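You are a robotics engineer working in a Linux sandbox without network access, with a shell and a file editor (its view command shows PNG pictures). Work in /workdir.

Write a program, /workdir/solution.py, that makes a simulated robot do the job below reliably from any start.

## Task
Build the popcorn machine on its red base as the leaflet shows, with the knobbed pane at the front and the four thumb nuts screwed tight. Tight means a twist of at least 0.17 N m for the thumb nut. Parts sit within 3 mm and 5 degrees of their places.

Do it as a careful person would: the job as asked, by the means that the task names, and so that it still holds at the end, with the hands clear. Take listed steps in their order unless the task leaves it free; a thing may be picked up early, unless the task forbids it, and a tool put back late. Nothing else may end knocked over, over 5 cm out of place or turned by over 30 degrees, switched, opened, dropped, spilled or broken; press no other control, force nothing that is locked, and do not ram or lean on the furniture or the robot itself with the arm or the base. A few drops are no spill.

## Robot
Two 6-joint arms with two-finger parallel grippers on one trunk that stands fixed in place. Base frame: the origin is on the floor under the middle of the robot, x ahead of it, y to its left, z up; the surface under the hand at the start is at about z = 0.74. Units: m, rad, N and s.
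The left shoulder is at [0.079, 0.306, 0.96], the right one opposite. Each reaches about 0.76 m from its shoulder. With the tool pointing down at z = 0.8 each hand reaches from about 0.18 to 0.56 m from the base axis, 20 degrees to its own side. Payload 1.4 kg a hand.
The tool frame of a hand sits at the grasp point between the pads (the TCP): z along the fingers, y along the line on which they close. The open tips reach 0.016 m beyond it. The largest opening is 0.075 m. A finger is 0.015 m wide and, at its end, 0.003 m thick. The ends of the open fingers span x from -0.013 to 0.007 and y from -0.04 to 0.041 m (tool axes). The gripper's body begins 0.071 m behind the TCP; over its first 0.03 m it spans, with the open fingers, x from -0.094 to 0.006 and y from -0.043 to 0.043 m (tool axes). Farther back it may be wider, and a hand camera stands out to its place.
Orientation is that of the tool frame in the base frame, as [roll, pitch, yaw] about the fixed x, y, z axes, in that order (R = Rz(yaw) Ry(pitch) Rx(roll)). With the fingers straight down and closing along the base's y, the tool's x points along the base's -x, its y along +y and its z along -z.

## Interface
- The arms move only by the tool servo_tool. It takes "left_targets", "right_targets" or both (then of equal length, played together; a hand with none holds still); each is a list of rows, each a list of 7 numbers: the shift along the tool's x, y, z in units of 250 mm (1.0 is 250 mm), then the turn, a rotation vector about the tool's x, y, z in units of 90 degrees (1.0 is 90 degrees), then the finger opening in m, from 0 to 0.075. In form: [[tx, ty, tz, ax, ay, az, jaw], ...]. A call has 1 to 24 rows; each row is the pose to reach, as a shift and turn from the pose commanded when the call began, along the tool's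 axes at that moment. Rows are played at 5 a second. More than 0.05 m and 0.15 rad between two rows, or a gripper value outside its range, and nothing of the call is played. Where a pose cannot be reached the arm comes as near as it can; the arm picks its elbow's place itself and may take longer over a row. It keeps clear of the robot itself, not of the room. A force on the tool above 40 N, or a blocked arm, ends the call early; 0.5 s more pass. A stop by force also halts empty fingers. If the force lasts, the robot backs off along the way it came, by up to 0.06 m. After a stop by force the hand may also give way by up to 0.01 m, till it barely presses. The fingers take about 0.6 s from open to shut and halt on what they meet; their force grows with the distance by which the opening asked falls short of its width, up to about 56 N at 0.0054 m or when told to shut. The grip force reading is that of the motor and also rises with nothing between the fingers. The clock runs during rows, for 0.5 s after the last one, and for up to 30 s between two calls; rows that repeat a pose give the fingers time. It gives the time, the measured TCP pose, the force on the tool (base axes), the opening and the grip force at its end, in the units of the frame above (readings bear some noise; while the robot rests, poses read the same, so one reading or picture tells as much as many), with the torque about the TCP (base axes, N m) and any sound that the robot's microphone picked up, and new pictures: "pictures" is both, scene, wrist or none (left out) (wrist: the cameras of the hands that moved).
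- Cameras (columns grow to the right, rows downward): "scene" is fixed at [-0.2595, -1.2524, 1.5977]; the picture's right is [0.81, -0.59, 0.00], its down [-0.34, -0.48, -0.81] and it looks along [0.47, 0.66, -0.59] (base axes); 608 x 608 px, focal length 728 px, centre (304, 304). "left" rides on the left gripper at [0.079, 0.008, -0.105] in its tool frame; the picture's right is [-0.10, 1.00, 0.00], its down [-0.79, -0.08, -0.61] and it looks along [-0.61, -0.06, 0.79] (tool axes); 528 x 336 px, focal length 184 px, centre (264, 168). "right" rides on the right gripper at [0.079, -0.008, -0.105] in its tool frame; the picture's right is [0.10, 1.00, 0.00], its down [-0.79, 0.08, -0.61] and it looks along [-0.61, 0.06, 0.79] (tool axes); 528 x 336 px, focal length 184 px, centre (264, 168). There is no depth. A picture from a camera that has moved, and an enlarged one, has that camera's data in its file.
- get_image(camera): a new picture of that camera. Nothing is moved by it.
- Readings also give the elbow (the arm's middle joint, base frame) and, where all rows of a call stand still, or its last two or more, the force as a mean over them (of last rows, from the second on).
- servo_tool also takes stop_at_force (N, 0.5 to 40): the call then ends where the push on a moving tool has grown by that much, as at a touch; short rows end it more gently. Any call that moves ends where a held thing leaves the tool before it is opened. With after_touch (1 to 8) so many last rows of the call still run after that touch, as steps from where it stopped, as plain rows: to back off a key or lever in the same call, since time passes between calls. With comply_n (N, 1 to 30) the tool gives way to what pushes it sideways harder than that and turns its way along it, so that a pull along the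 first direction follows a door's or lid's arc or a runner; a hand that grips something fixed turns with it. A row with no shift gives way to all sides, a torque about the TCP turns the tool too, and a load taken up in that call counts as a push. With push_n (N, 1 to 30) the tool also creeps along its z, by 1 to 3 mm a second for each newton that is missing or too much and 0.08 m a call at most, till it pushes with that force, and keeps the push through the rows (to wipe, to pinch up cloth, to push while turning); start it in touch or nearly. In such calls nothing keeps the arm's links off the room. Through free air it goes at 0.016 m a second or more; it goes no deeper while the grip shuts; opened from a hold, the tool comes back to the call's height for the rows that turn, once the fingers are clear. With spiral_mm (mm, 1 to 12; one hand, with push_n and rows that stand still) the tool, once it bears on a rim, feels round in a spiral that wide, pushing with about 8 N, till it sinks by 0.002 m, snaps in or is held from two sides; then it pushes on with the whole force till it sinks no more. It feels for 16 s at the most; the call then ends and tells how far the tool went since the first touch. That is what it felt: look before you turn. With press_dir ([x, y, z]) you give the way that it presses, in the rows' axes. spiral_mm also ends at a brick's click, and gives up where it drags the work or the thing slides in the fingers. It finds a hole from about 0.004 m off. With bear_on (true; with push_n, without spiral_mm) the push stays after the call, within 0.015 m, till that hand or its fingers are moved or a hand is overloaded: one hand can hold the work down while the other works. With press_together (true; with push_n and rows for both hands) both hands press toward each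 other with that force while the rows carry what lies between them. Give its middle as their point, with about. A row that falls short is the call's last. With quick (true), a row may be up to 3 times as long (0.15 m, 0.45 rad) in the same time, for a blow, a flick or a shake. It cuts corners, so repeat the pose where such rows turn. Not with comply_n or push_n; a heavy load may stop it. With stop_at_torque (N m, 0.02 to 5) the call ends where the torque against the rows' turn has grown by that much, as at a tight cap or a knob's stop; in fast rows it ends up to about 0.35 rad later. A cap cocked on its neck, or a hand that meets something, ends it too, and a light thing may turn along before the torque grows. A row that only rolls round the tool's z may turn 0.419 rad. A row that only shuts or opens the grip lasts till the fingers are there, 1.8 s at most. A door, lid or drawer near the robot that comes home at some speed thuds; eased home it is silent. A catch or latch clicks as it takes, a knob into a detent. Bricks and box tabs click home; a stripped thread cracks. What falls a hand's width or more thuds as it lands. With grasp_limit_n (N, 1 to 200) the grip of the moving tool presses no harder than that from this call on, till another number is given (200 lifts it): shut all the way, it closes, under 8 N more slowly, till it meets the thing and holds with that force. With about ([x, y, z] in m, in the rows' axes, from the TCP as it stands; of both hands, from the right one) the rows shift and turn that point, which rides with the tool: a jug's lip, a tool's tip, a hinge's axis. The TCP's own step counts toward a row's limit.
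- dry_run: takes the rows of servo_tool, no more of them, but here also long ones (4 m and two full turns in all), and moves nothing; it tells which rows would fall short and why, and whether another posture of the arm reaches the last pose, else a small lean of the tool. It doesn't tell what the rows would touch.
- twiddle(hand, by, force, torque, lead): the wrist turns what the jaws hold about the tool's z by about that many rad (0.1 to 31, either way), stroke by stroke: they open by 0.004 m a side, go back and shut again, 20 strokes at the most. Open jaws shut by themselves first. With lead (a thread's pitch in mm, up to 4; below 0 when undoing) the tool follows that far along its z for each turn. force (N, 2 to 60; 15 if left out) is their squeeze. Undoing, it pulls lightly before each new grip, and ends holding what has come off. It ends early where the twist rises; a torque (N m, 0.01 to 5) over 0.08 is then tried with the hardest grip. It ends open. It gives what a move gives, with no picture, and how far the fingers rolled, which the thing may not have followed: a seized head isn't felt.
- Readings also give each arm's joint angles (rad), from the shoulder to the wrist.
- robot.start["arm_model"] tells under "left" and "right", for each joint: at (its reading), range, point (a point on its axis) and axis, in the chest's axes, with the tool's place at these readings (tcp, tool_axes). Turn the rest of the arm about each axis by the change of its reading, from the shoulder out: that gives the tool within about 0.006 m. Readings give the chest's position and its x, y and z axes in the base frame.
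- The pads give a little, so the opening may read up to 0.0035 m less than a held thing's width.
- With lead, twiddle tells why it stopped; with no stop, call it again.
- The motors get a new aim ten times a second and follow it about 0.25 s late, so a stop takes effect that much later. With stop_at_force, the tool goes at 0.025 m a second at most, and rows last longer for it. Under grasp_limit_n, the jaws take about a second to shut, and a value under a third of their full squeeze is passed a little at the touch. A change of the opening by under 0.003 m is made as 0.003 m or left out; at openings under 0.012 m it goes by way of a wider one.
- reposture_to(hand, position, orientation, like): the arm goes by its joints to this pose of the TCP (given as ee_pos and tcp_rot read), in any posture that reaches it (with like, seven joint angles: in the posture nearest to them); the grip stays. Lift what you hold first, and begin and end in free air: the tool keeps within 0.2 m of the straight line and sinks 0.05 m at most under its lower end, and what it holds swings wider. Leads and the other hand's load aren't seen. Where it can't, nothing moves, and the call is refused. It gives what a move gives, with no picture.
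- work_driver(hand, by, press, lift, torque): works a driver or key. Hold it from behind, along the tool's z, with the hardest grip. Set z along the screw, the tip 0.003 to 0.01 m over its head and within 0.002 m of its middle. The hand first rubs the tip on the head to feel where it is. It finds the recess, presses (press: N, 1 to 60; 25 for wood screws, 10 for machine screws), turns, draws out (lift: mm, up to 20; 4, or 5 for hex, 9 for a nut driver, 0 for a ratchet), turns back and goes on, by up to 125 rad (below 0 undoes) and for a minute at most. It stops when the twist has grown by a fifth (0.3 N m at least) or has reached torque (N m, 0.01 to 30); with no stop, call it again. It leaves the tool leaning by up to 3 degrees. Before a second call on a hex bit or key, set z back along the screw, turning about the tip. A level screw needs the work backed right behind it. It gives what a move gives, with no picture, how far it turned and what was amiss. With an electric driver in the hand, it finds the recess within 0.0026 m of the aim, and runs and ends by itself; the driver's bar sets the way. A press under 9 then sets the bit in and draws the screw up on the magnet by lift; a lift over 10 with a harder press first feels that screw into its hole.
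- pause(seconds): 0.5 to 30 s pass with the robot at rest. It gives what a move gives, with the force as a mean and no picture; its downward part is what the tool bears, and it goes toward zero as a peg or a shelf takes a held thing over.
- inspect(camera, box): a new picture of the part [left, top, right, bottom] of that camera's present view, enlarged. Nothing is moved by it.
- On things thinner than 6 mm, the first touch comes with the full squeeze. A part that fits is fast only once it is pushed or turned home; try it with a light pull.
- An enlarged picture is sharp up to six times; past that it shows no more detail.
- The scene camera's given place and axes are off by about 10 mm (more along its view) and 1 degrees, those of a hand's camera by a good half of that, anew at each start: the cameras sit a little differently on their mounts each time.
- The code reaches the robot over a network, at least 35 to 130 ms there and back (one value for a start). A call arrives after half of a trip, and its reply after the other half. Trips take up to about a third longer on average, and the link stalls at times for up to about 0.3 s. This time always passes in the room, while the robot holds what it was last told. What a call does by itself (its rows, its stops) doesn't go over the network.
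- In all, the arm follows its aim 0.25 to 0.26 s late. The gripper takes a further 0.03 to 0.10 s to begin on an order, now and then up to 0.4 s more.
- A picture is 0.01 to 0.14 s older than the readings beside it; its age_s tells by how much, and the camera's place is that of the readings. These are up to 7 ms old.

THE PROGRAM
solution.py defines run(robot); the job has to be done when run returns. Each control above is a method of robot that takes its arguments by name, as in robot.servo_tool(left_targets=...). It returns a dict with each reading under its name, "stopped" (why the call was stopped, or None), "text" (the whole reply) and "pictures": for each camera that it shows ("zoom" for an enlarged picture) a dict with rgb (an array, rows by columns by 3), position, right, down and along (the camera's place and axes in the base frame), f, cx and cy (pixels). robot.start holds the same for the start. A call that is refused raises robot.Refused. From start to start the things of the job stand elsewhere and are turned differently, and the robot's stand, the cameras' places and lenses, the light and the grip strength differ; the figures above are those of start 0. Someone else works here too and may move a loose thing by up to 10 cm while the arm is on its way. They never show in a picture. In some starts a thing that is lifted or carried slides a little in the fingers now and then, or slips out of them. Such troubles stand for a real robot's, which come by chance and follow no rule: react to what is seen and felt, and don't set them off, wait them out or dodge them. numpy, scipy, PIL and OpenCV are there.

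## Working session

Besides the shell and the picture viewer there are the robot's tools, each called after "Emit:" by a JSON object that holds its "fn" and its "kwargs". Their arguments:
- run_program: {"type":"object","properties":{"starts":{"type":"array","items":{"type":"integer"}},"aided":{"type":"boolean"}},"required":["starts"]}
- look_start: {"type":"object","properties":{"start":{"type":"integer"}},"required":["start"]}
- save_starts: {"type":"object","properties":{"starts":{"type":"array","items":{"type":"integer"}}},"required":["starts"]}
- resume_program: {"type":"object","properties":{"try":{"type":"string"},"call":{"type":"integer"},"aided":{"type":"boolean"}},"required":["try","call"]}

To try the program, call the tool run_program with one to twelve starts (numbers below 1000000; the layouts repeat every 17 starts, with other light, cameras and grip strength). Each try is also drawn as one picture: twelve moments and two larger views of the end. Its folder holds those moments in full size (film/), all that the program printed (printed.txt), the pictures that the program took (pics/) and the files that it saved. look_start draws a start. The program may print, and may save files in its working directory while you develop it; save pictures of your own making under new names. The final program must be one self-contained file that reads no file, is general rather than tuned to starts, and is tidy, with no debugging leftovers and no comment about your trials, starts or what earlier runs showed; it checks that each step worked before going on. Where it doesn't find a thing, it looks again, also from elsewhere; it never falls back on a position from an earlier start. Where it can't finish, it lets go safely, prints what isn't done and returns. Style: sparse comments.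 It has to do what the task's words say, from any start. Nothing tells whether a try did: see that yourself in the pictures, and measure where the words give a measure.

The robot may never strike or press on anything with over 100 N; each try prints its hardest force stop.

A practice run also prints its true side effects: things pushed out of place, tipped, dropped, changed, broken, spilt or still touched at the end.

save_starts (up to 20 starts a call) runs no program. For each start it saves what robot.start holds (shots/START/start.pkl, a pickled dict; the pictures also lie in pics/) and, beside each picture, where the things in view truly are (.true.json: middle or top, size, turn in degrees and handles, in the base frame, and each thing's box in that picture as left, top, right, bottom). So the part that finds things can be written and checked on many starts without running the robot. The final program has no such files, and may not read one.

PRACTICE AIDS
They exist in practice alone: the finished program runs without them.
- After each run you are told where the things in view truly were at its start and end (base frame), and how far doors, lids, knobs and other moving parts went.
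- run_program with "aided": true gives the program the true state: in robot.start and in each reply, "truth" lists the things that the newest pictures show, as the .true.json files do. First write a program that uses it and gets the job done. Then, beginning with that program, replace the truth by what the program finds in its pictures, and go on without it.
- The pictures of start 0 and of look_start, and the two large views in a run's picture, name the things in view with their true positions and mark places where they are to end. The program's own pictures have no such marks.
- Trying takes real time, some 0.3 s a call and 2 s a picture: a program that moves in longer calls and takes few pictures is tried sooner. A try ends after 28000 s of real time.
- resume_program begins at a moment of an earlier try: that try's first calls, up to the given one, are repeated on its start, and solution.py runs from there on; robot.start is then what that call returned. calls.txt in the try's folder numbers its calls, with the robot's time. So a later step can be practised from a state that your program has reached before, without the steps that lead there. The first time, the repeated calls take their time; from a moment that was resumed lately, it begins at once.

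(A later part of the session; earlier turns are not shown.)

```bash
cd /workdir && cat src/10_geometry.py src/40_arm.py src/50_world.py
```

```text
"""Builds the popcorn machine with two arms, guided by the hand cameras."""
import functools
import itertools

import cv2
import numpy as np
from scipy.linalg import block_diag
from scipy.optimize import least_squares
from scipy.spatial.distance import cdist
from scipy.spatial.transform import Rotation

MM = 1e-3
PI = np.pi
X, Y, Z = np.eye(3)
CORNERS = np.array([(1, 1), (-1, 1), (-1, -1), (1, -1)])
norm = np.linalg.norm


class Trouble(Exception):
    """A step did not work; the caller may try again."""


class Lost(Trouble):
    """A thing is not where it was thought to be."""

    def __init__(self, thing):
        super().__init__('the %s is not where it was' % thing.name)
        self.thing = thing


# ---------------------------------------------------------------- poses

def turn(axis, angle):
    angle = np.asarray(angle, float)
    i, j = (axis + 1) % 3, (axis + 2) % 3
    R = np.zeros(angle.shape + (3, 3))
    R[..., axis, axis] = 1
    R[..., i, i] = R[..., j, j] = np.cos(angle)
    R[..., j, i] = np.sin(angle)
    R[..., i, j] = -np.sin(angle)
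    return R


def pose(p=(0, 0, 0), R=np.eye(3)):
    p = np.asarray(p, float)
    T = np.zeros(np.broadcast_shapes(p.shape[:-1], R.shape[:-2]) + (4, 4))
    T[..., :3, :3], T[..., :3, 3], T[..., 3, 3] = R, p, 1
    return T


def upright(p, yaw=0.0):
    return pose(p, turn(2, yaw))


def inv(T):
    R = np.swapaxes(T[..., :3, :3], -1, -2)
    return pose(-(R @ T[..., :3, 3:])[..., 0], R)


def apply(T, points):
    points = np.asarray(points, float)
    if points.ndim == 1:
        return T[..., :3, :3] @ points + T[..., :3, 3]
    return points @ np.swapaxes(T[..., :3, :3], -1, -2) + T[..., None, :3, 3]


def matrix(vector):
    return Rotation.from_rotvec(vector).as_matrix()


def nudge(T, d):
    """T shifted by d[:3] and turned about its own origin by d[3:], in outer axes."""
    d = np.asarray(d, float)
    return pose(T[..., :3, 3] + d[..., :3], matrix(d[..., 3:]) @ T[..., :3, :3])


def diff(A, B):
    R = A[..., :3, :3] @ np.swapaxes(B[..., :3, :3], -1, -2)
    return np.concatenate([A[..., :3, 3] - B[..., :3, 3], Rotation.from_matrix(R).as_rotvec()], -1)


def between(A, B, count):
    return nudge(A, np.linspace(0, 1, count + 1)[1:, None] * diff(B, A))


def about(point, vector):
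    R = matrix(vector)
    return pose(point - R @ point, R)


def lever(offset):
    """Takes a small shift and turn about one point to the same about a point this far from it."""
    return np.block([[np.eye(3), np.cross(offset, np.eye(3))], [np.zeros((3, 3)), np.eye(3)]])


def yaw_of(T):
    return np.arctan2(T[..., 1, 0] - T[..., 0, 1], T[..., 0, 0] + T[..., 1, 1])


def wrap(angle, period=2 * PI):
    return (angle + period / 2) % period - period / 2


def unit(v):
    return v / np.maximum(norm(v, axis=-1, keepdims=True), 1e-12)


def grid(*axes):
    return np.array(list(itertools.product(*axes)), float).T


def tool(p, heading=0.0, pitch=0.0, roll=0.0):
    """Tool pose: fingers down, then pitched towards the heading and rolled."""
    return pose(p, turn(2, heading) @ turn(1, PI - np.asarray(pitch)) @ turn(2, roll))


# ---------------------------------------------------------------- kinematics

AXES = (2, 1, 1, 1, 0, 2)
LINKS = np.array([(0, 0, 0), (20, 0, 0), (0, 0, 264), (-60, 0, 245), (0, 0, 74), (0, 0, 0)]) * MM
TIP = np.array([44, 0, 166.3]) * MM
LOW = np.array([-2.583, -1.536, 0.035, -1.536, -1.536, -2.059])
HIGH = np.array([2.583, 2.059, 3.054, 1.536, 1.536, 2.059])
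MASSES = ((1, 1.3, (0, 0, .13)), (2, 1.0, (-.05, 0, .13)), (3, .45, (0, 0, .05)), (5, 1.0, (0, 0, .08)))


def shoulder(side):
    return np.array([0.06, 0.3 * side, 0.96])


def frames(q, side):
    T, out = pose(shoulder(side)), []
    for j in range(6):
        T = T @ pose(LINKS[j], turn(AXES[j], q[..., j]))
        out.append(T)
    return out + [T @ pose(TIP)]


def forward(q, side):
    return frames(q, side)[-1]


def inverse(T, side):
    """Joint angles for tool poses, and how far they stay inside the arm's range."""
    wrist = apply(T, -TIP) - shoulder(side)
    q1 = np.arctan2(wrist[..., 1], wrist[..., 0])
    M = turn(2, -q1) @ T[..., :3, :3]
    q5 = -np.arcsin(np.clip(M[..., 1, 2], -1, 1))
    q6 = np.arctan2(M[..., 1, 0], M[..., 1, 1])
    pitch = np.arctan2(M[..., 0, 2], M[..., 2, 2]) % (2 * PI)
    r = np.hypot(wrist[..., 0], wrist[..., 1]) - LINKS[1, 0] - LINKS[4, 2] * np.sin(pitch)
    z = wrist[..., 2] - LINKS[4, 2] * np.cos(pitch)
    a, b, d = LINKS[2, 2], norm(LINKS[3]), np.hypot(r, z)
    bend = np.arccos(np.clip((d * d - a * a - b * b) / (2 * a * b), -1, 1))
    q2 = np.arctan2(r, z) - np.arctan2(b * np.sin(bend), a + b * np.cos(bend))
    q3 = bend + np.arctan2(-LINKS[3, 0], LINKS[3, 2])
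    q = np.stack([q1, q2, q3, pitch - q2 - q3, q5, q6], -1)
    return q, np.minimum(np.minimum(q - LOW, HIGH - q).min(-1), (a + b - d) * 8)


def jacobian(q, side):
    F = frames(q, side)
    axes = np.stack([F[j][..., :3, AXES[j]] for j in range(6)], -2)
    levers = np.stack([F[6][..., :3, 3] - F[j][..., :3, 3] for j in range(6)], -2)
    return np.concatenate([np.cross(axes, levers), axes], -1)


def weight_torque(q, side):
    F, torque = frames(q, side), np.zeros(q.shape)
    for link, mass, centre in MASSES:
        p = apply(F[link], centre)
        for j in range(link + 1):
            moment = np.cross(p - F[j][..., :3, 3], -9.81 * mass * Z)
            torque[..., j] += (moment * F[j][..., :3, AXES[j]]).sum(-1)
    return torque


# ---------------------------------------------------------------- one arm

OPEN = 0.075
STIFFNESS = np.array([80, 80, 80, 10, 10, 10])
DEADBAND = np.array([5.5, 12, 7.5, 6, 6, 7.5]) * 1e-3
GIVE = np.array([0, 0.8, 1.1, 4, 3.5, 0]) * 1e-3
BEND = np.array([0.08, 0.07, 0.09, 0.04, 0.035, 0.03])
SAG = np.array([10, 45, 35, 80, 80, 50]) * 1e-3
LASH = np.array([1.9, 0, 0, 0, 0, 1.1]) * 1e-3
ARM_BALLS = [(1, (0, 0, z), 0.05) for z in (0, .07, .14, .2, .264)]
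ARM_BALLS += [(2, (-.06, 0, z), 0.04) for z in (0, .06, .12, .18, .245)] + [(3, (0, 0, .074), 0.048)]


class Arm:
    """Moves one arm by its joints and keeps the difference between read and true angles."""

    def __init__(self, robot, name):
        self.robot, self.name, self.side = robot, name, 1 if name == 'left' else -1
        self.aim, self.bias = None, np.zeros(3)
        self.read(robot.start)
        self.given_mount = inv(self.read_pose) @ self.camera_of(robot.start['pictures'][name])
        self.mount, self.offset, self.give, self.shift = self.given_mount, np.zeros(6), GIVE, np.zeros(3)
        self.aim, self.first, self.in_step = self.q, self.q, False
        self.sag = np.zeros(6)
        self.jaw, self.held, self.grey = OPEN, None, np.full(3, 95.0)

    @staticmethod
    def camera_of(data):
        return pose(data['position'], Rotation.from_matrix(np.c_[data['right'], data['down'], data['along']]).as_matrix())

    def read(self, reply):
        angles = Rotation.from_euler('xyz', reply[self.name + '_tcp_rot'])
        self.read_pose = pose(reply[self.name + '_ee_pos'], angles.as_matrix())
        self.take(pose(self.bias) @ self.read_pose)
        self.gap, self.load, self.torque = (reply[self.name + key] for key in ('_finger_gap', '_ft_force', '_ft_torque'))

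    def take(self, T):
        self.q = inverse(T, self.side)[0]
        if self.aim is not None:
            lag = self.aim - self.q
            self.q -= LASH * np.tanh(lag / 0.002) + BEND * (lag - lag.clip(-DEADBAND, DEADBAND))

    def error(self, q):
        return self.offset + self.give * weight_torque(q, self.side)

    def pose(self, q=None):
        q = self.q if q is None else q
        return pose(self.shift) @ forward(q + self.error(q), self.side)

    def balls(self, q, jaw):
        """Centres and radii of spheres that fill the arm; the hand's come first."""
        F, hand = frames(q + self.error(q), self.side), hand_balls(jaw, self.side)
        links = np.stack([apply(F[link], at) for link, at, _ in ARM_BALLS], -2)
        return np.concatenate([apply(F[6], hand[:, :3]), links], -2) + self.shift, np.r_[hand[:, 3], [r for _, _, r in ARM_BALLS]]

    def joints(self, T):
        """The readings at which the tool truly has these poses, and the room left to the limits."""
        q, room = inverse(pose(-self.shift) @ T, self.side)
        q = q - self.error(q)
        return q, np.minimum(room, np.minimum(q - LOW, HIGH - q).min(-1))

    def photo(self, box=None):
        if box is None:
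            data = self.robot.get_image(camera=self.name)['pictures'][self.name]
        else:
            data = self.robot.inspect(camera=self.name, box=[float(v) for v in box])['pictures']['zoom']
        T = self.camera_of(data) @ inv(self.given_mount)
        self.bias = (T - self.read_pose)[:3, 3].clip(-0.002, 0.002)
        self.take(T)
        return Picture(data, self)

    def pixels(self, points, q=None):
        """Where points lie in the camera's whole view, and how far ahead of it."""
        lens = self.robot.start['pictures'][self.name]
        local = apply(inv(self.pose(q) @ self.mount), points)
        return lens['f'] * local[..., :2] / np.maximum(local[..., 2:], MM) + (lens['cx'], lens['cy']), local[..., 2]

    def view_size(self):
        return np.array(self.robot.start['pictures'][self.name]['rgb'].shape[1::-1])

    def close_up(self, points, most=5.0):
        size = self.view_size()
        pixels = self.pixels(points)[0].clip(0, size)
        low, high = pixels.min(0), pixels.max(0)
        span = size * np.clip(((high - low + 16) / size).max(), 1 / most, 1)
        corner = ((low + high - span) / 2).clip(0, size - span)
        return self.photo([*corner, *(corner + span)])

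    def resync(self):
        """Give the arm an absolute aim: its rows are relative to the last one, and stray over long moves and stops."""
        q = self.aim.clip(LOW + 0.02, HIGH - 0.02)
        T, s = forward(q, self.side), -self.side
        like = [s * q[0], q[1], 0, q[2], q[3], s * q[4] + PI / 2, s * q[5]]
        try:
            reply = self.robot.reposture_to(hand=self.name, position=T[:3, 3].tolist(), like=[float(a) for a in like],
                                            orientation=Rotation.from_matrix(T[:3, :3]).as_euler('xyz').tolist())
        except self.robot.Refused:
            return
        self.aim, self.in_step = q, not reply['stopped']
        self.read(reply)

    def rows_between(self, first, last):
        T = forward(np.linspace(first, last, 7), self.side)
        steps = diff(T[1:], T[:-1])
        return 6 * max(norm(steps[:, :3], axis=1).max() / 0.047, norm(steps[:, 3:], axis=1).max() / 0.142)

    def send(self, aims, jaw=None, **options):
        """Play joint aims, a row each; long steps are split. False if the arm did not get through."""
        self.jaw = self.jaw if jaw is None else float(np.clip(jaw, 0, OPEN))
        if not self.in_step:
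            self.resync()
        rows = [self.aim]
        for aim in np.clip(aims, LOW + 0.005, HIGH - 0.005):
            rows += list(np.linspace(rows[-1], aim, 2 + int(self.rows_between(rows[-1], aim)))[1:])
        for first in range(1, len(rows), 24):
            batch = np.array(rows[first:first + 24])
            steps = diff(inv(forward(self.aim, self.side)) @ forward(batch, self.side), np.eye(4))
            table = np.c_[steps[:, :3] / 0.25, steps[:, 3:] / (PI / 2), [self.jaw] * len(batch)]
            reply = self.robot.servo_tool(**{self.name + '_targets': table.tolist()}, **options)
            self.aim = batch[-1]
            self.read(reply)
            through = not reply['stopped'] and not any(key.startswith(self.name + ' hand') for key in reply)
            if not through:
                self.aim, self.in_step = self.q + self.sag, False
            if self.held and self.gap < self.held.kind.least:
                thing, self.held, self.sag = self.held, None, 0 * self.sag
                thing.put(thing.pose())
                thing.dropped = True
                raise Lost(thing)
            if not through:
                return False
        return True

    def glide(self, path, speed=1.0):
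        """Follow joint waypoints, easing into and out of each leg."""
        rows, start = [], self.aim
        for goal in np.asarray(path) + self.sag:
            pace = np.r_[0.4, np.ones(int(1.09 * self.rows_between(start, goal) / speed)), 0.4]
            rows += list(start + (np.cumsum(pace) / pace.sum())[:, None] * (goal - start))
            start = goal
        through, self.in_step = self.send(rows + rows[-1:]), False
        return through

    def levers(self, q, at):
        """Joint torques for a unit force along each axis, at a point that rides with the tool."""
        J = jacobian(q, self.side)
        return J[..., :3] + np.cross(J[..., 3:], (forward(q, self.side)[..., :3, :3] @ at)[..., None, :])

    def steer(self, poses, force=0 * Z, at=0 * Z, **options):
        """Follow tool poses, a row each, leading each joint through its friction and bearing on with the force."""
        path, way, mark, aims = self.joints(np.reshape(poses, (-1, 4, 4)))[0], np.zeros(6), self.q, []
        for q, push in zip(path, np.broadcast_to(force, (len(path), 3))):
            moved = abs(q - mark) > 0.001
            way, mark = np.where(moved, np.sign(q - mark), way), np.where(moved, q, mark)
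            aims.append(q + self.sag + way * DEADBAND + self.levers(q, at) @ push / STIFFNESS)
        return self.send(aims, **options)

    def line(self, goal, step=0.012, **options):
        far = diff(goal, self.pose())
        return self.steer(between(self.pose(), goal, 2 + int(max(norm(far[:3]), norm(far[3:]) * 0.2) / step)), **options)

    def reach(self, goal, tolerance=0.002, step=0.012):
        """Go straight to a pose in free air, learning how much the arm sags."""
        sag = self.sag
        for attempt, worst in enumerate((1, 0.018, 0.01, 0.007)):
            if not self.line(goal, step) or norm(diff(goal, self.pose())[:3]) > worst:
                break
            miss = self.joints(goal)[0] - self.q
            self.sag = (self.sag + miss ** 3 / (miss ** 2 + 0.005 ** 2)).clip(-SAG, SAG)
            if norm(diff(goal, self.pose()) * (1, 1, 1, 0.2, 0.2, 0.2)) < tolerance + 0.004 * (attempt > 1):
                return
        if norm(diff(goal, self.pose()) * (1, 1, 1, 0.2, 0.2, 0.2)) > tolerance + 0.004:
            log('  HELD', diff(goal, self.pose()) * 1000, self.sag * 1000, (self.aim - self.q) * 1000, attempt)
            self.sag = sag
            raise Trouble('the %s arm is held back' % self.name)

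    def force(self, at=0 * Z):
        """The force that the tool exerts, from how far the soft joints are held back."""
        weight = 1 / (DEADBAND * STIFFNESS)
        return np.linalg.lstsq(self.levers(self.q, at) * weight[:, None], (self.aim - self.q - self.sag) / DEADBAND, rcond=None)[0]

    def grip(self, jaw, rows=4, **options):
        return self.send([self.aim] * rows, jaw, **options)


# ---------------------------------------------------------------- things and free paths

class Thing:
    """A part, whose pose is kept relative to what carries it: the table, a hand or the base."""

    def __init__(self, name, shape, T, carrier=None):
        self.name, self.shape, self.carrier, self.local = name, shape, carrier, T
        self.kind, self.grip, self.goal, self.home = None, None, T, T
        self.fitted = self.dropped = False
        self.turns = 0.0

    def pose(self):
        return self.local if self.carrier is None else self.carrier.pose() @ self.local

    def put(self, T, carrier=None):
        self.carrier, self.local = carrier, T if carrier is None else inv(carrier.pose()) @ T

    def lies(self):
        return (self.home if isinstance(self.carrier, Arm) else self.pose())[2, 2] < 0.6

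    def foot(self):
        return self.shape.hull[self.shape.hull[:, 2] < 0.006]

    def points(self, margin=0.0):
        return (apply(self.pose(), self.shape.hull)[:, None] + np.r_[np.eye(3), -np.eye(3)] * margin).reshape(-1, 3)

    def distance(self, points, T=None, within=0.1):
        local = apply(inv(self.pose() if T is None else T), points.reshape(-1, 3))
        hull = self.shape.hull
        out = norm(np.maximum(np.maximum(hull.min(0) - local, local - hull.max(0)), 0), axis=1)
        near = out < within
        out[near] = np.maximum(self.shape.distance(local[near]), np.where(out[near] > 0, out[near], -1))
        return out.reshape(points.shape[:-1])


BODY = [Thing('crossbar', Shape().block(310, 860, 760, 852), np.eye(4)), Thing('mast', Shape().drum(70, 852, 70, 1600, (-40, 0)), np.eye(4))]
BODY += [Thing('shoulder', Shape().drum(110, 852, 110, 1010, (60, 300 * side)), np.eye(4)) for side in (-1, 1)]


class World:
    def __init__(self, robot):
        self.left, self.right = Arm(robot, 'left'), Arm(robot, 'right')
        self.table, self.things, self.mates, self.doubt = 0.74, [], [], 0.0
        self.random = np.random.default_rng(0)

    def other(self, arm):
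        return self.left if arm is self.right else self.right

    def clearance(self, arm, q, jaw, skip=(), load=None, partner=True, extra=()):
        """Least distance from the arm, and from a load (thing, pose in the tool), to everything else."""
        q = np.atleast_2d(q)
        centres, radii = arm.balls(q, jaw)
        own = np.arange(len(radii)) >= len(radii) - len(ARM_BALLS)
        if load:
            points = apply(arm.pose(q) @ load[1], load[0].shape.hull)
            centres = np.concatenate([centres, points], 1)
            radii, own = np.r_[radii, np.zeros(points.shape[1])], np.r_[own, np.zeros(points.shape[1], bool)]
            skip = (*skip, load[0])
        least = (centres[..., 2] - radii).min(1) - self.table
        for part in BODY:
            least = np.minimum(least, (part.distance(centres[:, ~own]) - (radii + 0.012 * (radii != CAMERA * MM))[~own]).min(1))
        for thing in (*self.things, *extra):
            if thing not in skip:
                least = np.minimum(least, (thing.distance(centres) - radii).min(1))
        return np.minimum(least, self.apart(arm, centres, radii + 0.018 * own, self.other(arm).q) - 0.005) if partner else least

    def apart(self, arm, centres, radii, q):
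        """How far sets of spheres are from the other arm at these joint angles."""
        other, least = self.other(arm), np.full(len(centres), 0.15)
        theirs, sizes = other.balls(q, other.gap)
        sizes[-len(ARM_BALLS):] += 0.018
        near = norm(centres[:, ::4, None] - theirs[::4], axis=-1).min((1, 2)) < 0.3
        least[near] = (norm(centres[near, :, None] - theirs, axis=-1) - radii[:, None] - sizes).min((1, 2), initial=1)
        return least

    def route(self, arm, goal, margin=0.025):
        """Joint waypoints to the goal through free air, by growing a tree from either end."""
        load, jaw, draw = arm.held and (arm.held, arm.held.local), max(arm.gap, arm.jaw), self.random
        ends = np.array([arm.q, goal])
        at_ends = self.clearance(arm, ends, jaw, load=load)

        def span(a, b):
            return norm((a - b) * (0.45, 0.4, 0.35, 0.22, 0.18, 0.13), axis=-1)

        def advance(a, b):
            """The share of the way from a to b that is free."""
            shares = np.linspace(0, 1, 3 + int(span(a, b) / 0.012))
            for stride in (4, 1):
                q = a + shares[::stride, None] * (b - a)
                need = np.minimum(margin, (at_ends - 0.002 + 6 * margin * span(q[:, None], ends)).min(1))
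                blocked = np.flatnonzero(self.clearance(arm, q, jaw, load=load) < need)
                shares = shares[:max(blocked[0] * stride - 1, 1)] if len(blocked) else shares
            return shares[-1]

        def grow(tree, target):
            path = min(tree, key=lambda path: span(path[-1], target))
            share = advance(path[-1], target)
            if share == 1 or share * span(path[-1], target) > 0.02:
                tree.append(path + [path[-1] + share * (target - path[-1])])
            return share == 1

        trees = [[arm.q]], [[goal]]
        if advance(*ends) == 1:
            return [goal]
        for k in range(160):
            mine, scatter = trees[k % 2], min(0.1 + k / 120, 0.6)
            if k % 4 < 2:
                lift, back = ((0, 0.05), (0.06, 0), (0.04, 0.04), (0.12, 0), (0, 0.1), (0.12, 0.05))[k // 4 % 6]
                T = arm.pose(mine[draw.integers(len(mine))][-1])
                target = arm.joints(pose(lift * Z) @ T @ pose(-back * Z))[0]
            else:
                target = arm.q + draw.random() * (goal - arm.q) + scatter * draw.normal((0, -1, 0, -1, 0, 0))
            grow(mine, target.clip(np.maximum(LOW + 0.06, (-9, -9, 0.5, -9, -9, -9)), HIGH - 0.06))
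            if grow(trees[1 - k % 2], mine[-1][-1]):
                rest, path = trees[0][-1] + trees[1][-1][-2::-1], []
                while len(rest) > 1:
                    rest = next((rest[j:] for j in range(len(rest) - 1, 1, -1) if advance(rest[0], rest[j]) == 1), rest[1:])
                    path.append(rest[0])
                return path
        if margin > 0.008:
            return self.route(arm, goal, margin / 2)
        raise Trouble('no free way for the %s arm' % arm.name)

    def travel(self, arm, goal):
        if not arm.glide(self.route(arm, goal), 0.7 if arm.held else 1.0):
            raise Trouble('the %s arm was stopped on its way' % arm.name)

    def screens(self, arm, *things):
        """What may hide these things from the arm's camera, apart from its own hand."""
        out = [(other.shape, other.pose(), 0.001) for other in self.things if other not in things and len(other.shape.lines)]
        return out + [(hand_solids(self.other(arm).gap), self.other(arm).pose(), 0.003)]

    def views(self, shape, pictures, *things):
        return [(shape, picture, hand_screen(picture, 0.0015) + self.screens(picture.arm, *things)) for picture in pictures]
```

```bash
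cd /workdir && cat dev/harness.py dev/sim.py dev/fake.py dev/ed.py dev/w.sh dev/m.py dev/load.py
```

```text
# ================================================================ development harness (not part of the program)
import pickle,os,time,sys,traceback
np.set_printoptions(precision=1,suppress=True,linewidth=220)
_log=open('log.txt','w',buffering=1)
def log(*a): print('[%d]'%Spy.n,*a,file=_log)
T0=time.time()
class Spy:
    n=0
    def __init__(s,r): s.r=r;s.start=r.start;s.Refused=r.Refused;s.last=r.start
    def __getattr__(s,name):
        def call(**kw):
            Spy.n+=1
            if time.time()-T0>LIMIT*60: raise TimeoutError('wall limit')
            try: out=getattr(s.r,name)(**kw)
            except s.Refused as e: log('REFUSED',name,e);raise
            odd={k:v for k,v in out.items() if v is not None and not k.startswith(('left_','right_','chest')) and 'joints allow' not in k and 'it has an f' not in k+str(v) and k not in('text','time','pictures','truth') and k not in('camera','stops so far','taken') and not k.startswith('stopped in')}
            if odd: log('  !',name,str(odd)[:300])
            if 'right_ee_pos' in out: s.last=out
            return out
        return call
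os.makedirs('fits',exist_ok=True);FITS=dict(on=True,k=0)
def seen(views,T,prior,score):
    import types;thing=types.SimpleNamespace(name=next((n for n,k in KINDS.items() if k.shape is views[0][0]),'frame')+'/'+views[0][1].arm.name[0])
    FITS['k']+=1;name='%04d_%d'%(Spy.n,FITS['k']);ims=[]
    log('   fit',name,thing.name,'%.2f'%score,'%.2f'%colour_match(views[0],T),diff(T,prior)*1000)
    if not FITS['on']: return
    for shape,p,screens in views:
        im=p.rgb.copy()
        for u,v in edge_points(shape,T,p,screens,6)[1]: cv2.circle(im,(int(u*16),int(v*16)),9,(0,255,255),-1,cv2.LINE_AA,4)
        ims.append(im[::-1,::-1,::-1])
    cv2.imwrite('fits/%s.jpg'%name,np.hstack(ims))
    pickle.dump((thing.name,T,prior,score,[(p.rgb,p.f,p.centre,p.T,p.tool,p.jaw,p.arm.grey,[(s.solids,s.opaque,T,g) for s,T,g in sc]) for _,p,sc in views]),open('fits/%s.pkl'%name,'wb'))
def save(job,tag):
    def ref(c): return None if c is None else ('arm',c.name) if isinstance(c,Arm) else ('thing',job.things.index(c))
    things=[dict({k:v for k,v in vars(t).items() if k not in('shape','kind','carrier')},carrier=ref(t.carrier),shape=None if t.kind else vars(t.shape)) for t in job.things]
    arms={a.name:dict({k:v for k,v in vars(a).items() if k not in('robot','held')},held=ref(a.held)) for a in(job.left,job.right)}
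    rest={k:v for k,v in vars(job).items() if k not in('things','left','right','body','base','robot','mates')}
    pickle.dump((Spy.n,things,arms,rest,job.left.robot.start),open('cp_%s.pkl'%tag,'wb'));log('CHECKPOINT',tag,'time %.0f'%job.left.robot.last['time'])
def restore(cls,robot,path):
    n,things,arms,rest,start=pickle.load(open(path,'rb'));Spy.n=n;robot.start=start;job=cls(robot);vars(job).update(rest)
    for d in things:
        t=Thing(d['name'],None,None);vars(t).update(d);job.things.append(t)
        if d['shape'] is None: t.kind=KINDS[t.name];t.shape=t.kind.shape
        else: t.kind=None;t.shape=Shape();vars(t.shape).update(d['shape'])
    def deref(c): return c and(getattr(job,c[1]) if c[0]=='arm' else job.things[c[1]])
    for t in job.things: t.carrier=deref(t.carrier)
    for k,d in arms.items(): a=getattr(job,k);vars(a).update(d);a.held=deref(a.held)
    job.base=job.named('base')[0];return job
TN={'popcorn machine base':'base','steel pan':'pan','heater ring':'heater','popping pot':'pot','brass stirrer':'stirrer','popping pot lid':'lid','corner post':'post','serving pane':'knobbed pane','machine roof':'roof','popcorn sign':'sign','kernel cup':'cup','thumb nut':'nut'}
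def truth(robot,cameras=('scene',),raw=False):
    out=[]
    for c in cameras: out+=robot.get_image(camera=c).get('truth') or []
    if raw: log(out)
    return out
def shot(name,*pics): cv2.imwrite(name+'.png',np.hstack([p.rgb[::-1,::-1,::-1] for p in pics]))
def guarded(path,body):
    def run(robot):
        robot=Spy(robot);job=restore(Job,robot,'/workdir/runs/'+path) if path else Job(robot)
        try: body(job,robot)
        except Exception: log(traceback.format_exc())
    return run
def scene(robot,name):
    r=robot.get_image(camera='scene');cv2.imwrite('%s.jpg'%name,r['pictures']['scene']['rgb'][...,::-1]);return r.get('truth') or []
def where_from(job):
    tb=traceback.extract_tb(sys.exc_info()[2]);scene(job.left.robot,'trouble_%04d'%Spy.n);save(job,'trouble_%04d'%Spy.n)
    return '>'.join(f.name for f in tb)+':%d'%tb[-1].lineno
_rec=open('sends.pkl','wb');_send=Arm.send
def send(s,aims,jaw=None,**o):
    a0,q0=s.aim,s.q
    try: return _send(s,aims,jaw,**o)
    finally:
        f=sys._getframe(1);pickle.dump((Spy.n,s.side,[x.f_code.co_name for x in(f,f.f_back,f.f_back.f_back)],a0,q0,np.float32(aims),s.q,s.sag,s.held and s.held.name,s.in_step),_rec);_rec.flush()
Arm.send=send
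# smoke test on a kinematic mock: python dev/sim.py CHECKPOINT [first step]
exec(open('/workdir/dev/fake.py').read())
import traceback,os
np.set_printoptions(precision=1)
V=[int(os.environ.get("V",0))]
def log(*a):
    if V[0] or str(a[0]).split()[0] in('TROUBLE','pass','relay','direct','strokes','drag') and a[0]!='drag': print('   ',*a,flush=True)
def seen(*a): pass
def shot(*a): pass
def probe(*a): pass
def where_from(job):
    tb=traceback.extract_tb(sys.exc_info()[2]);return '>'.join(f.name for f in tb)+':%d'%tb[-1].lineno
class Spy: n=0
class Mock:
    class Refused(Exception): pass
    def __init__(s,job):
        s.job=job;s.start=job.left.robot.start;s.t=0;s.pics=0;s.calls=0;s.last={'right_ft_torque':0,'right_grip_force':0}
        s.q={a.name:a.q.copy() for a in(job.left,job.right)};s.cmd={a.name:forward(a.aim,a.side) for a in(job.left,job.right)};s.gap={a.name:a.gap for a in(job.left,job.right)}
        for a in(job.left,job.right): a.robot=s;a.bias=0*a.bias
    def reply(s):
        s.calls+=1;out={'stopped':None}
        for n,side in(('left',1),('right',-1)):
            T=forward(s.q[n],side);out.update({n+'_ee_pos':T[:3,3],n+'_tcp_rot':Rotation.from_matrix(T[:3,:3]).as_euler('xyz'),n+'_finger_gap':s.gap[n],n+'_ft_force':[0,0,0],n+'_ft_torque':[0,0,getattr(s,'tz',0)]})
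        return out
    def servo_tool(s,left_targets=None,right_targets=None,**o):
        n='left' if left_targets else 'right';arm=getattr(s.job,n);rows=np.array(left_targets or right_targets);assert len(rows)<=24
        prev=np.eye(4)
        for r in rows:
            D=pose(r[:3]*.25,matrix(r[3:6]*PI/2));d=diff(D,prev);prev=D
            if norm(d[:3])>.05*(3 if o.get('quick') else 1) or norm(d[3:])>.15*(3 if o.get('quick') else 1): raise s.Refused('step')
            T=s.cmd[n]@D;a=inverse(T,arm.side)[0];s.q[n]=s.q[n].clip(a-DEADBAND,a+DEADBAND)
        s.cmd[n]=T;s.t+=len(rows)*.2+.6
        if rows[-1,6]>0: s.gap[n]=rows[-1,6]
        elif not arm.held: s.gap[n]=min((t for t in s.job.things if t.kind),key=lambda t:t.distance(apply(arm.pose(),[(0,0,.012)]))[0]).kind.width
        return s.reply()
    def reposture_to(s,hand,position,orientation,like):
        s.cmd[hand]=pose(position,Rotation.from_euler('xyz',orientation).as_matrix());return s.reply()
    def get_image(s,camera,key=None):
        s.pics+=1;arm=getattr(s.job,camera);T=forward(s.q[camera],arm.side)@arm.given_mount
        return {'pictures':{key or camera:dict(s.start['pictures'][camera],position=T[:3,3],right=T[:3,0],down=T[:3,1],along=T[:3,2])}}
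    def inspect(s,camera,box): return s.get_image(camera,'zoom')
class Test(Job):
    k=0
    def match(s,views,prior,spread,others=()): return prior,.7,np.diag([1e7]*3+[1e4]*3),np.zeros(6)
    def bear(s,poses,force=0*Z,at=0*Z): Job.bear(s,poses)
    def drag(s,grip,path): s.base.put(path[-1])
    def misfit(s,*a): Job.misfit(s,*a);return 0
    def pinch(s,*a): s.k+=1;s.right.robot.tz=.5*(s.k>3);Job.pinch(s,*a)
    def tighten(s,*a): s.k=0;Job.tighten(s,*a)
    def settle(s,T,d): Job.settle(s,T,d+.004);Job.settle(s,T,d);return True
    def catch(s,*a): Job.catch(s,*a);return True
    def on_stud(s,*a): Job.on_stud(s,*a);return True
    def lodge(s,*a): Job.lodge(s,*a);return True
    def let_go(s,arm,carrier=None,**k):
        th=arm.held;Job.let_go(s,arm,carrier,**k)
    def install(s,thing,goal,depth):
        Job.install(s,thing,goal,depth);thing.local=thing.goal
arg=sys.argv[1]
job=fakeworld(int(arg)) if arg.isdigit() else fakejob('/workdir/runs/'+arg)
job.drags=int(os.environ.get("DRAGS",0));job.__class__=Test;m=Mock(job);job.mates=[];job.doubt=0
for t in job.things:
    t.goal=t.home=t.local;t.dropped=False
done=sum(t.fitted for t in job.things);first=int(sys.argv[2]) if len(sys.argv)>2 else 0
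for k,step in enumerate(job.steps()):
    if k<done: continue
    if k<first:
        t=min((t for t in job.named(step[0]) if not t.fitted),key=lambda t:t.pose()[0,3]);t.carrier=job.base;t.local=t.goal=upright(np.array(step[1])*MM,step[2]);t.fitted=True;continue
    t0,s0,p0,c0=time.time(),m.t,m.pics,m.calls
    try: job.step(*step)
    except Trouble as e: print('FAILED',e);break
    print(k,step[0],'cpu %.0f sim %.0f pics %d calls %d'%(time.time()-t0,m.t-s0,m.pics-p0,m.calls-c0),flush=True)
job.withdraw()
exec(open('/workdir/dev/load.py').read())
import time,types
def log(*a): pass
def fakejob(path='/workdir/runs/013_start7/cp_learn.pkl',cls=None):
    n,things,arms,rest,start=pickle.load(open(path,'rb'));robot=types.SimpleNamespace(start=start);job=(cls or Job)(robot);vars(job).update(rest)
    for d in things:
        t=Thing(d['name'],None,None);vars(t).update(d);job.things.append(t)
        if d['shape'] is None: t.kind=KINDS[t.name];t.shape=t.kind.shape
        else: t.kind=None;t.shape=Shape();vars(t.shape).update(d['shape'])
    def deref(c): return c and(getattr(job,c[1]) if c[0]=='arm' else job.things[c[1]])
    for t in job.things: t.carrier=deref(t.carrier)
    for k,d in arms.items(): a=getattr(job,k);vars(a).update(d);a.held=deref(a.held)
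    job.base=job.named('base')[0];return job
from lay import layout
NAMES={'popcorn machine base':'base','steel pan':'pan','heater ring':'heater','popping pot':'pot','brass stirrer':'stirrer','popping pot lid':'lid','corner post':'post','serving pane':'knobbed pane','machine roof':'roof','popcorn sign':'sign','kernel cup':'cup'}
def fakeworld(k):
    job=fakejob();job.things=[];job.table=.74
    for a in(job.left,job.right): a.offset=a.offset*0;a.shift=np.zeros(3)
    for t in layout(k):
        n=NAMES.get(t['name'],t['name']);c=t['centre'];yaw=np.radians(t['yaw'])
        if n=='sign':
            R=upright((c[0],c[1],.74),yaw)
            for (name,rack,_,slots),T in zip(RACKS,(R,upright((c[0]+.1,c[1]+.155,.74),yaw))):
                job.things.append(Thing(name,rack,T))
                for kind,at in slots: job.add(kind,T@pose(np.array(at)*MM))
            job.table_edge=c[0]-.138
        elif n in KINDS and 'pane' not in n and n!='post': job.add(n,upright((c[0],c[1],.74+KINDS[n].floor+.002*(n=='roof')),yaw))
    job.base=job.named('base')[0];return job
def loadfit(run,k):
    f=sorted(glob.glob('/workdir/runs/%s*/fits/*_%s.pkl'%(run,k)))[0];d=pickle.load(open(f,'rb'));name,T,prior,score,pics=d[:5];views=[]
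    shape=KINDS[name[:-2]].shape if name[:-2] in KINDS else KINDS['base'].shape
    for rgb,fo,c,PT,tl,jaw,grey,sc in pics:
        p=Picture.__new__(Picture);p.rgb,p.f,p.centre,p.T,p.tool,p.jaw=rgb,fo,c,PT,tl,jaw;p.size=np.array(rgb.shape[1::-1]);p.smooth=cv2.GaussianBlur(rgb.astype(np.float32),(0,0),.7);p.arm=types.SimpleNamespace(grey=grey)
        scr=[]
        for so,op,ST,g in sc:
            s=Shape();s.solids,s.opaque=so,op;scr.append((s,ST,g))
        views.append((shape,p,scr))
    return name,T,prior,score,views
def sub(f,a,b):
    import glob
    f=glob.glob('/workdir/src/%s*'%f)[0] if '/' not in f else f
    s=open(f).read();assert s.count(a)==1,(f,a,s.count(a));open(f,'w').write(s.replace(a,b))
def cut(f,a,b,new):
    """replace from the start of a up to the start of b"""
    import glob
    f=glob.glob('/workdir/src/%s*'%f)[0] if '/' not in f else f
    s=open(f).read();assert s.count(a)==1,(f,a,s.count(a));i=s.index(a);j=s.index(b,i+1) if b else len(s);open(f,'w').write(s[:i]+new+s[j:])
#!/bin/bash
# dev/w.sh RUNDIR from to : log lines between two calls
awk -v a=$2 -v b=$3 '{n=substr($1,2,length($1)-2)+0; if(substr($1,1,1)=="[" && n>=a && n<=b) print}' /workdir/runs/$1*/log.txt | cut -c1-${4:-150}
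import sys,glob,cv2
sys.path.insert(0,'/workdir/dev')
from util import mont
ims=[];labels=[]
for k in sys.argv[1:]:
    if 's' in k or k[0]=='0': run=glob.glob('/workdir/runs/%s*'%k.replace('s','_start'))[0];continue
    one=k.endswith('a') or k.endswith('b');f=sorted(glob.glob(run+'/fits/*_%s.jpg'%k.rstrip('ab')))[0];im=cv2.imread(f)[...,::-1]
    for i in (['ab'.index(k[-1])] if one else range(im.shape[1]//528)): ims.append(im[:,528*i:528*i+528]);labels.append(f.split('/')[-1][:-4])
mont(ims,3,'x',labels)
import glob,sys,pickle
sys.path.insert(0,'/workdir/dev')
for _f in sorted(glob.glob('/workdir/src/*.py')): exec(compile(open(_f).read(),_f,'exec'))
np.set_printoptions(precision=3,suppress=True,linewidth=200)
from util import mont
import inspect as _insp
def defaults(f): return {k:v.default for k,v in _insp.signature(f).parameters.items() if v.default is not _insp._empty and not isinstance(v.default,bool)}
def draw(views,T,z=1,gamma=1):
    shape,pic,screens=views
    im=cv2.resize(np.uint8((pic.rgb/255.)**gamma*255),None,fx=z,fy=z,interpolation=cv2.INTER_CUBIC)
    for u,v in edge_points(shape,T,pic,screens,5)[1]: cv2.circle(im,(int(((u+.5)*z-.5)*16),int(((v+.5)*z-.5)*16)),9,(0,255,255),-1,cv2.LINE_AA,4)
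    return im
def fitdims(make,par,obs,R=(8,5,3,3),free=None,sd=3.):
    """obs: [T, [(kwargs,picture,screens)], spread]"""
    par=dict(par);keys=free or list(par);T0=[o[0].copy() for o in obs];n=len(keys)
    for reach in R:
        B=[];cache={}
        for m,(T,views,spread) in enumerate(obs):
            for kw,p,sc in views:
                key=str(kw)
                if key not in cache: cache[key]=[make(**kw,**par)]+[make(**kw,**{**par,k:par[k]+.1}) for k in keys]
                sh,*alt=cache[key];pts,px,nr=edge_points(sh,T,p,sc,3)
                if not len(pts): continue
                eye=apply(inv(T),p.T[:3,3]);S=sh.segments(eye);L=apply(inv(T),pts);D=S[:,1]-S[:,0]
                t=np.clip(((L[:,None]-S[:,0])*D).sum(2)/((D*D).sum(1)+1e-18),0,1);i=norm(S[:,0]+t[...,None]*D-L[:,None],axis=2).argmin(1);t=t[np.arange(len(i)),i][:,None]
                J=np.zeros((len(pts),n+6*len(obs)));J[:,n+6*m:n+6*m+6]=edge_jacobian(p,T,pts,nr)
                for k,a in enumerate(alt):
                    A=a.segments(eye)[i];J[:,k]=((p.project(apply(T,A[:,0]+t*(A[:,1]-A[:,0])))-px)*nr).sum(1)/.1
                B.append((J,*edge_candidates(p,px,nr,reach+2)))
        J,C,Q=map(np.concatenate,zip(*B));d=np.zeros(J.shape[1])
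        P=np.diag(np.concatenate([[sd]*n]+[o[2] for o in obs])**-2.);e=np.concatenate([[0]*n]+[diff(a,o[0]) for a,o in zip(T0,obs)])
        for sig in np.geomspace(reach/2,max(reach/6,.6),10):
            r,w=soft_match(C-(J@d)[:,None],Q,sig);H=J.T@(J*w[:,None])+P;d+=np.linalg.solve(H,J.T@(w*r)+P@(e-d))
        for k,key in enumerate(keys): par[key]+=d[k]
        for m,o in enumerate(obs): o[0]=nudge(o[0],d[n+6*m:n+6*m+6])
    s=np.sqrt(np.diag(np.linalg.inv(H)))
    print(', '.join('%s=%.2f(%.2f)'%(k,par[k],x) for k,x in zip(keys,s)))
    return par
```

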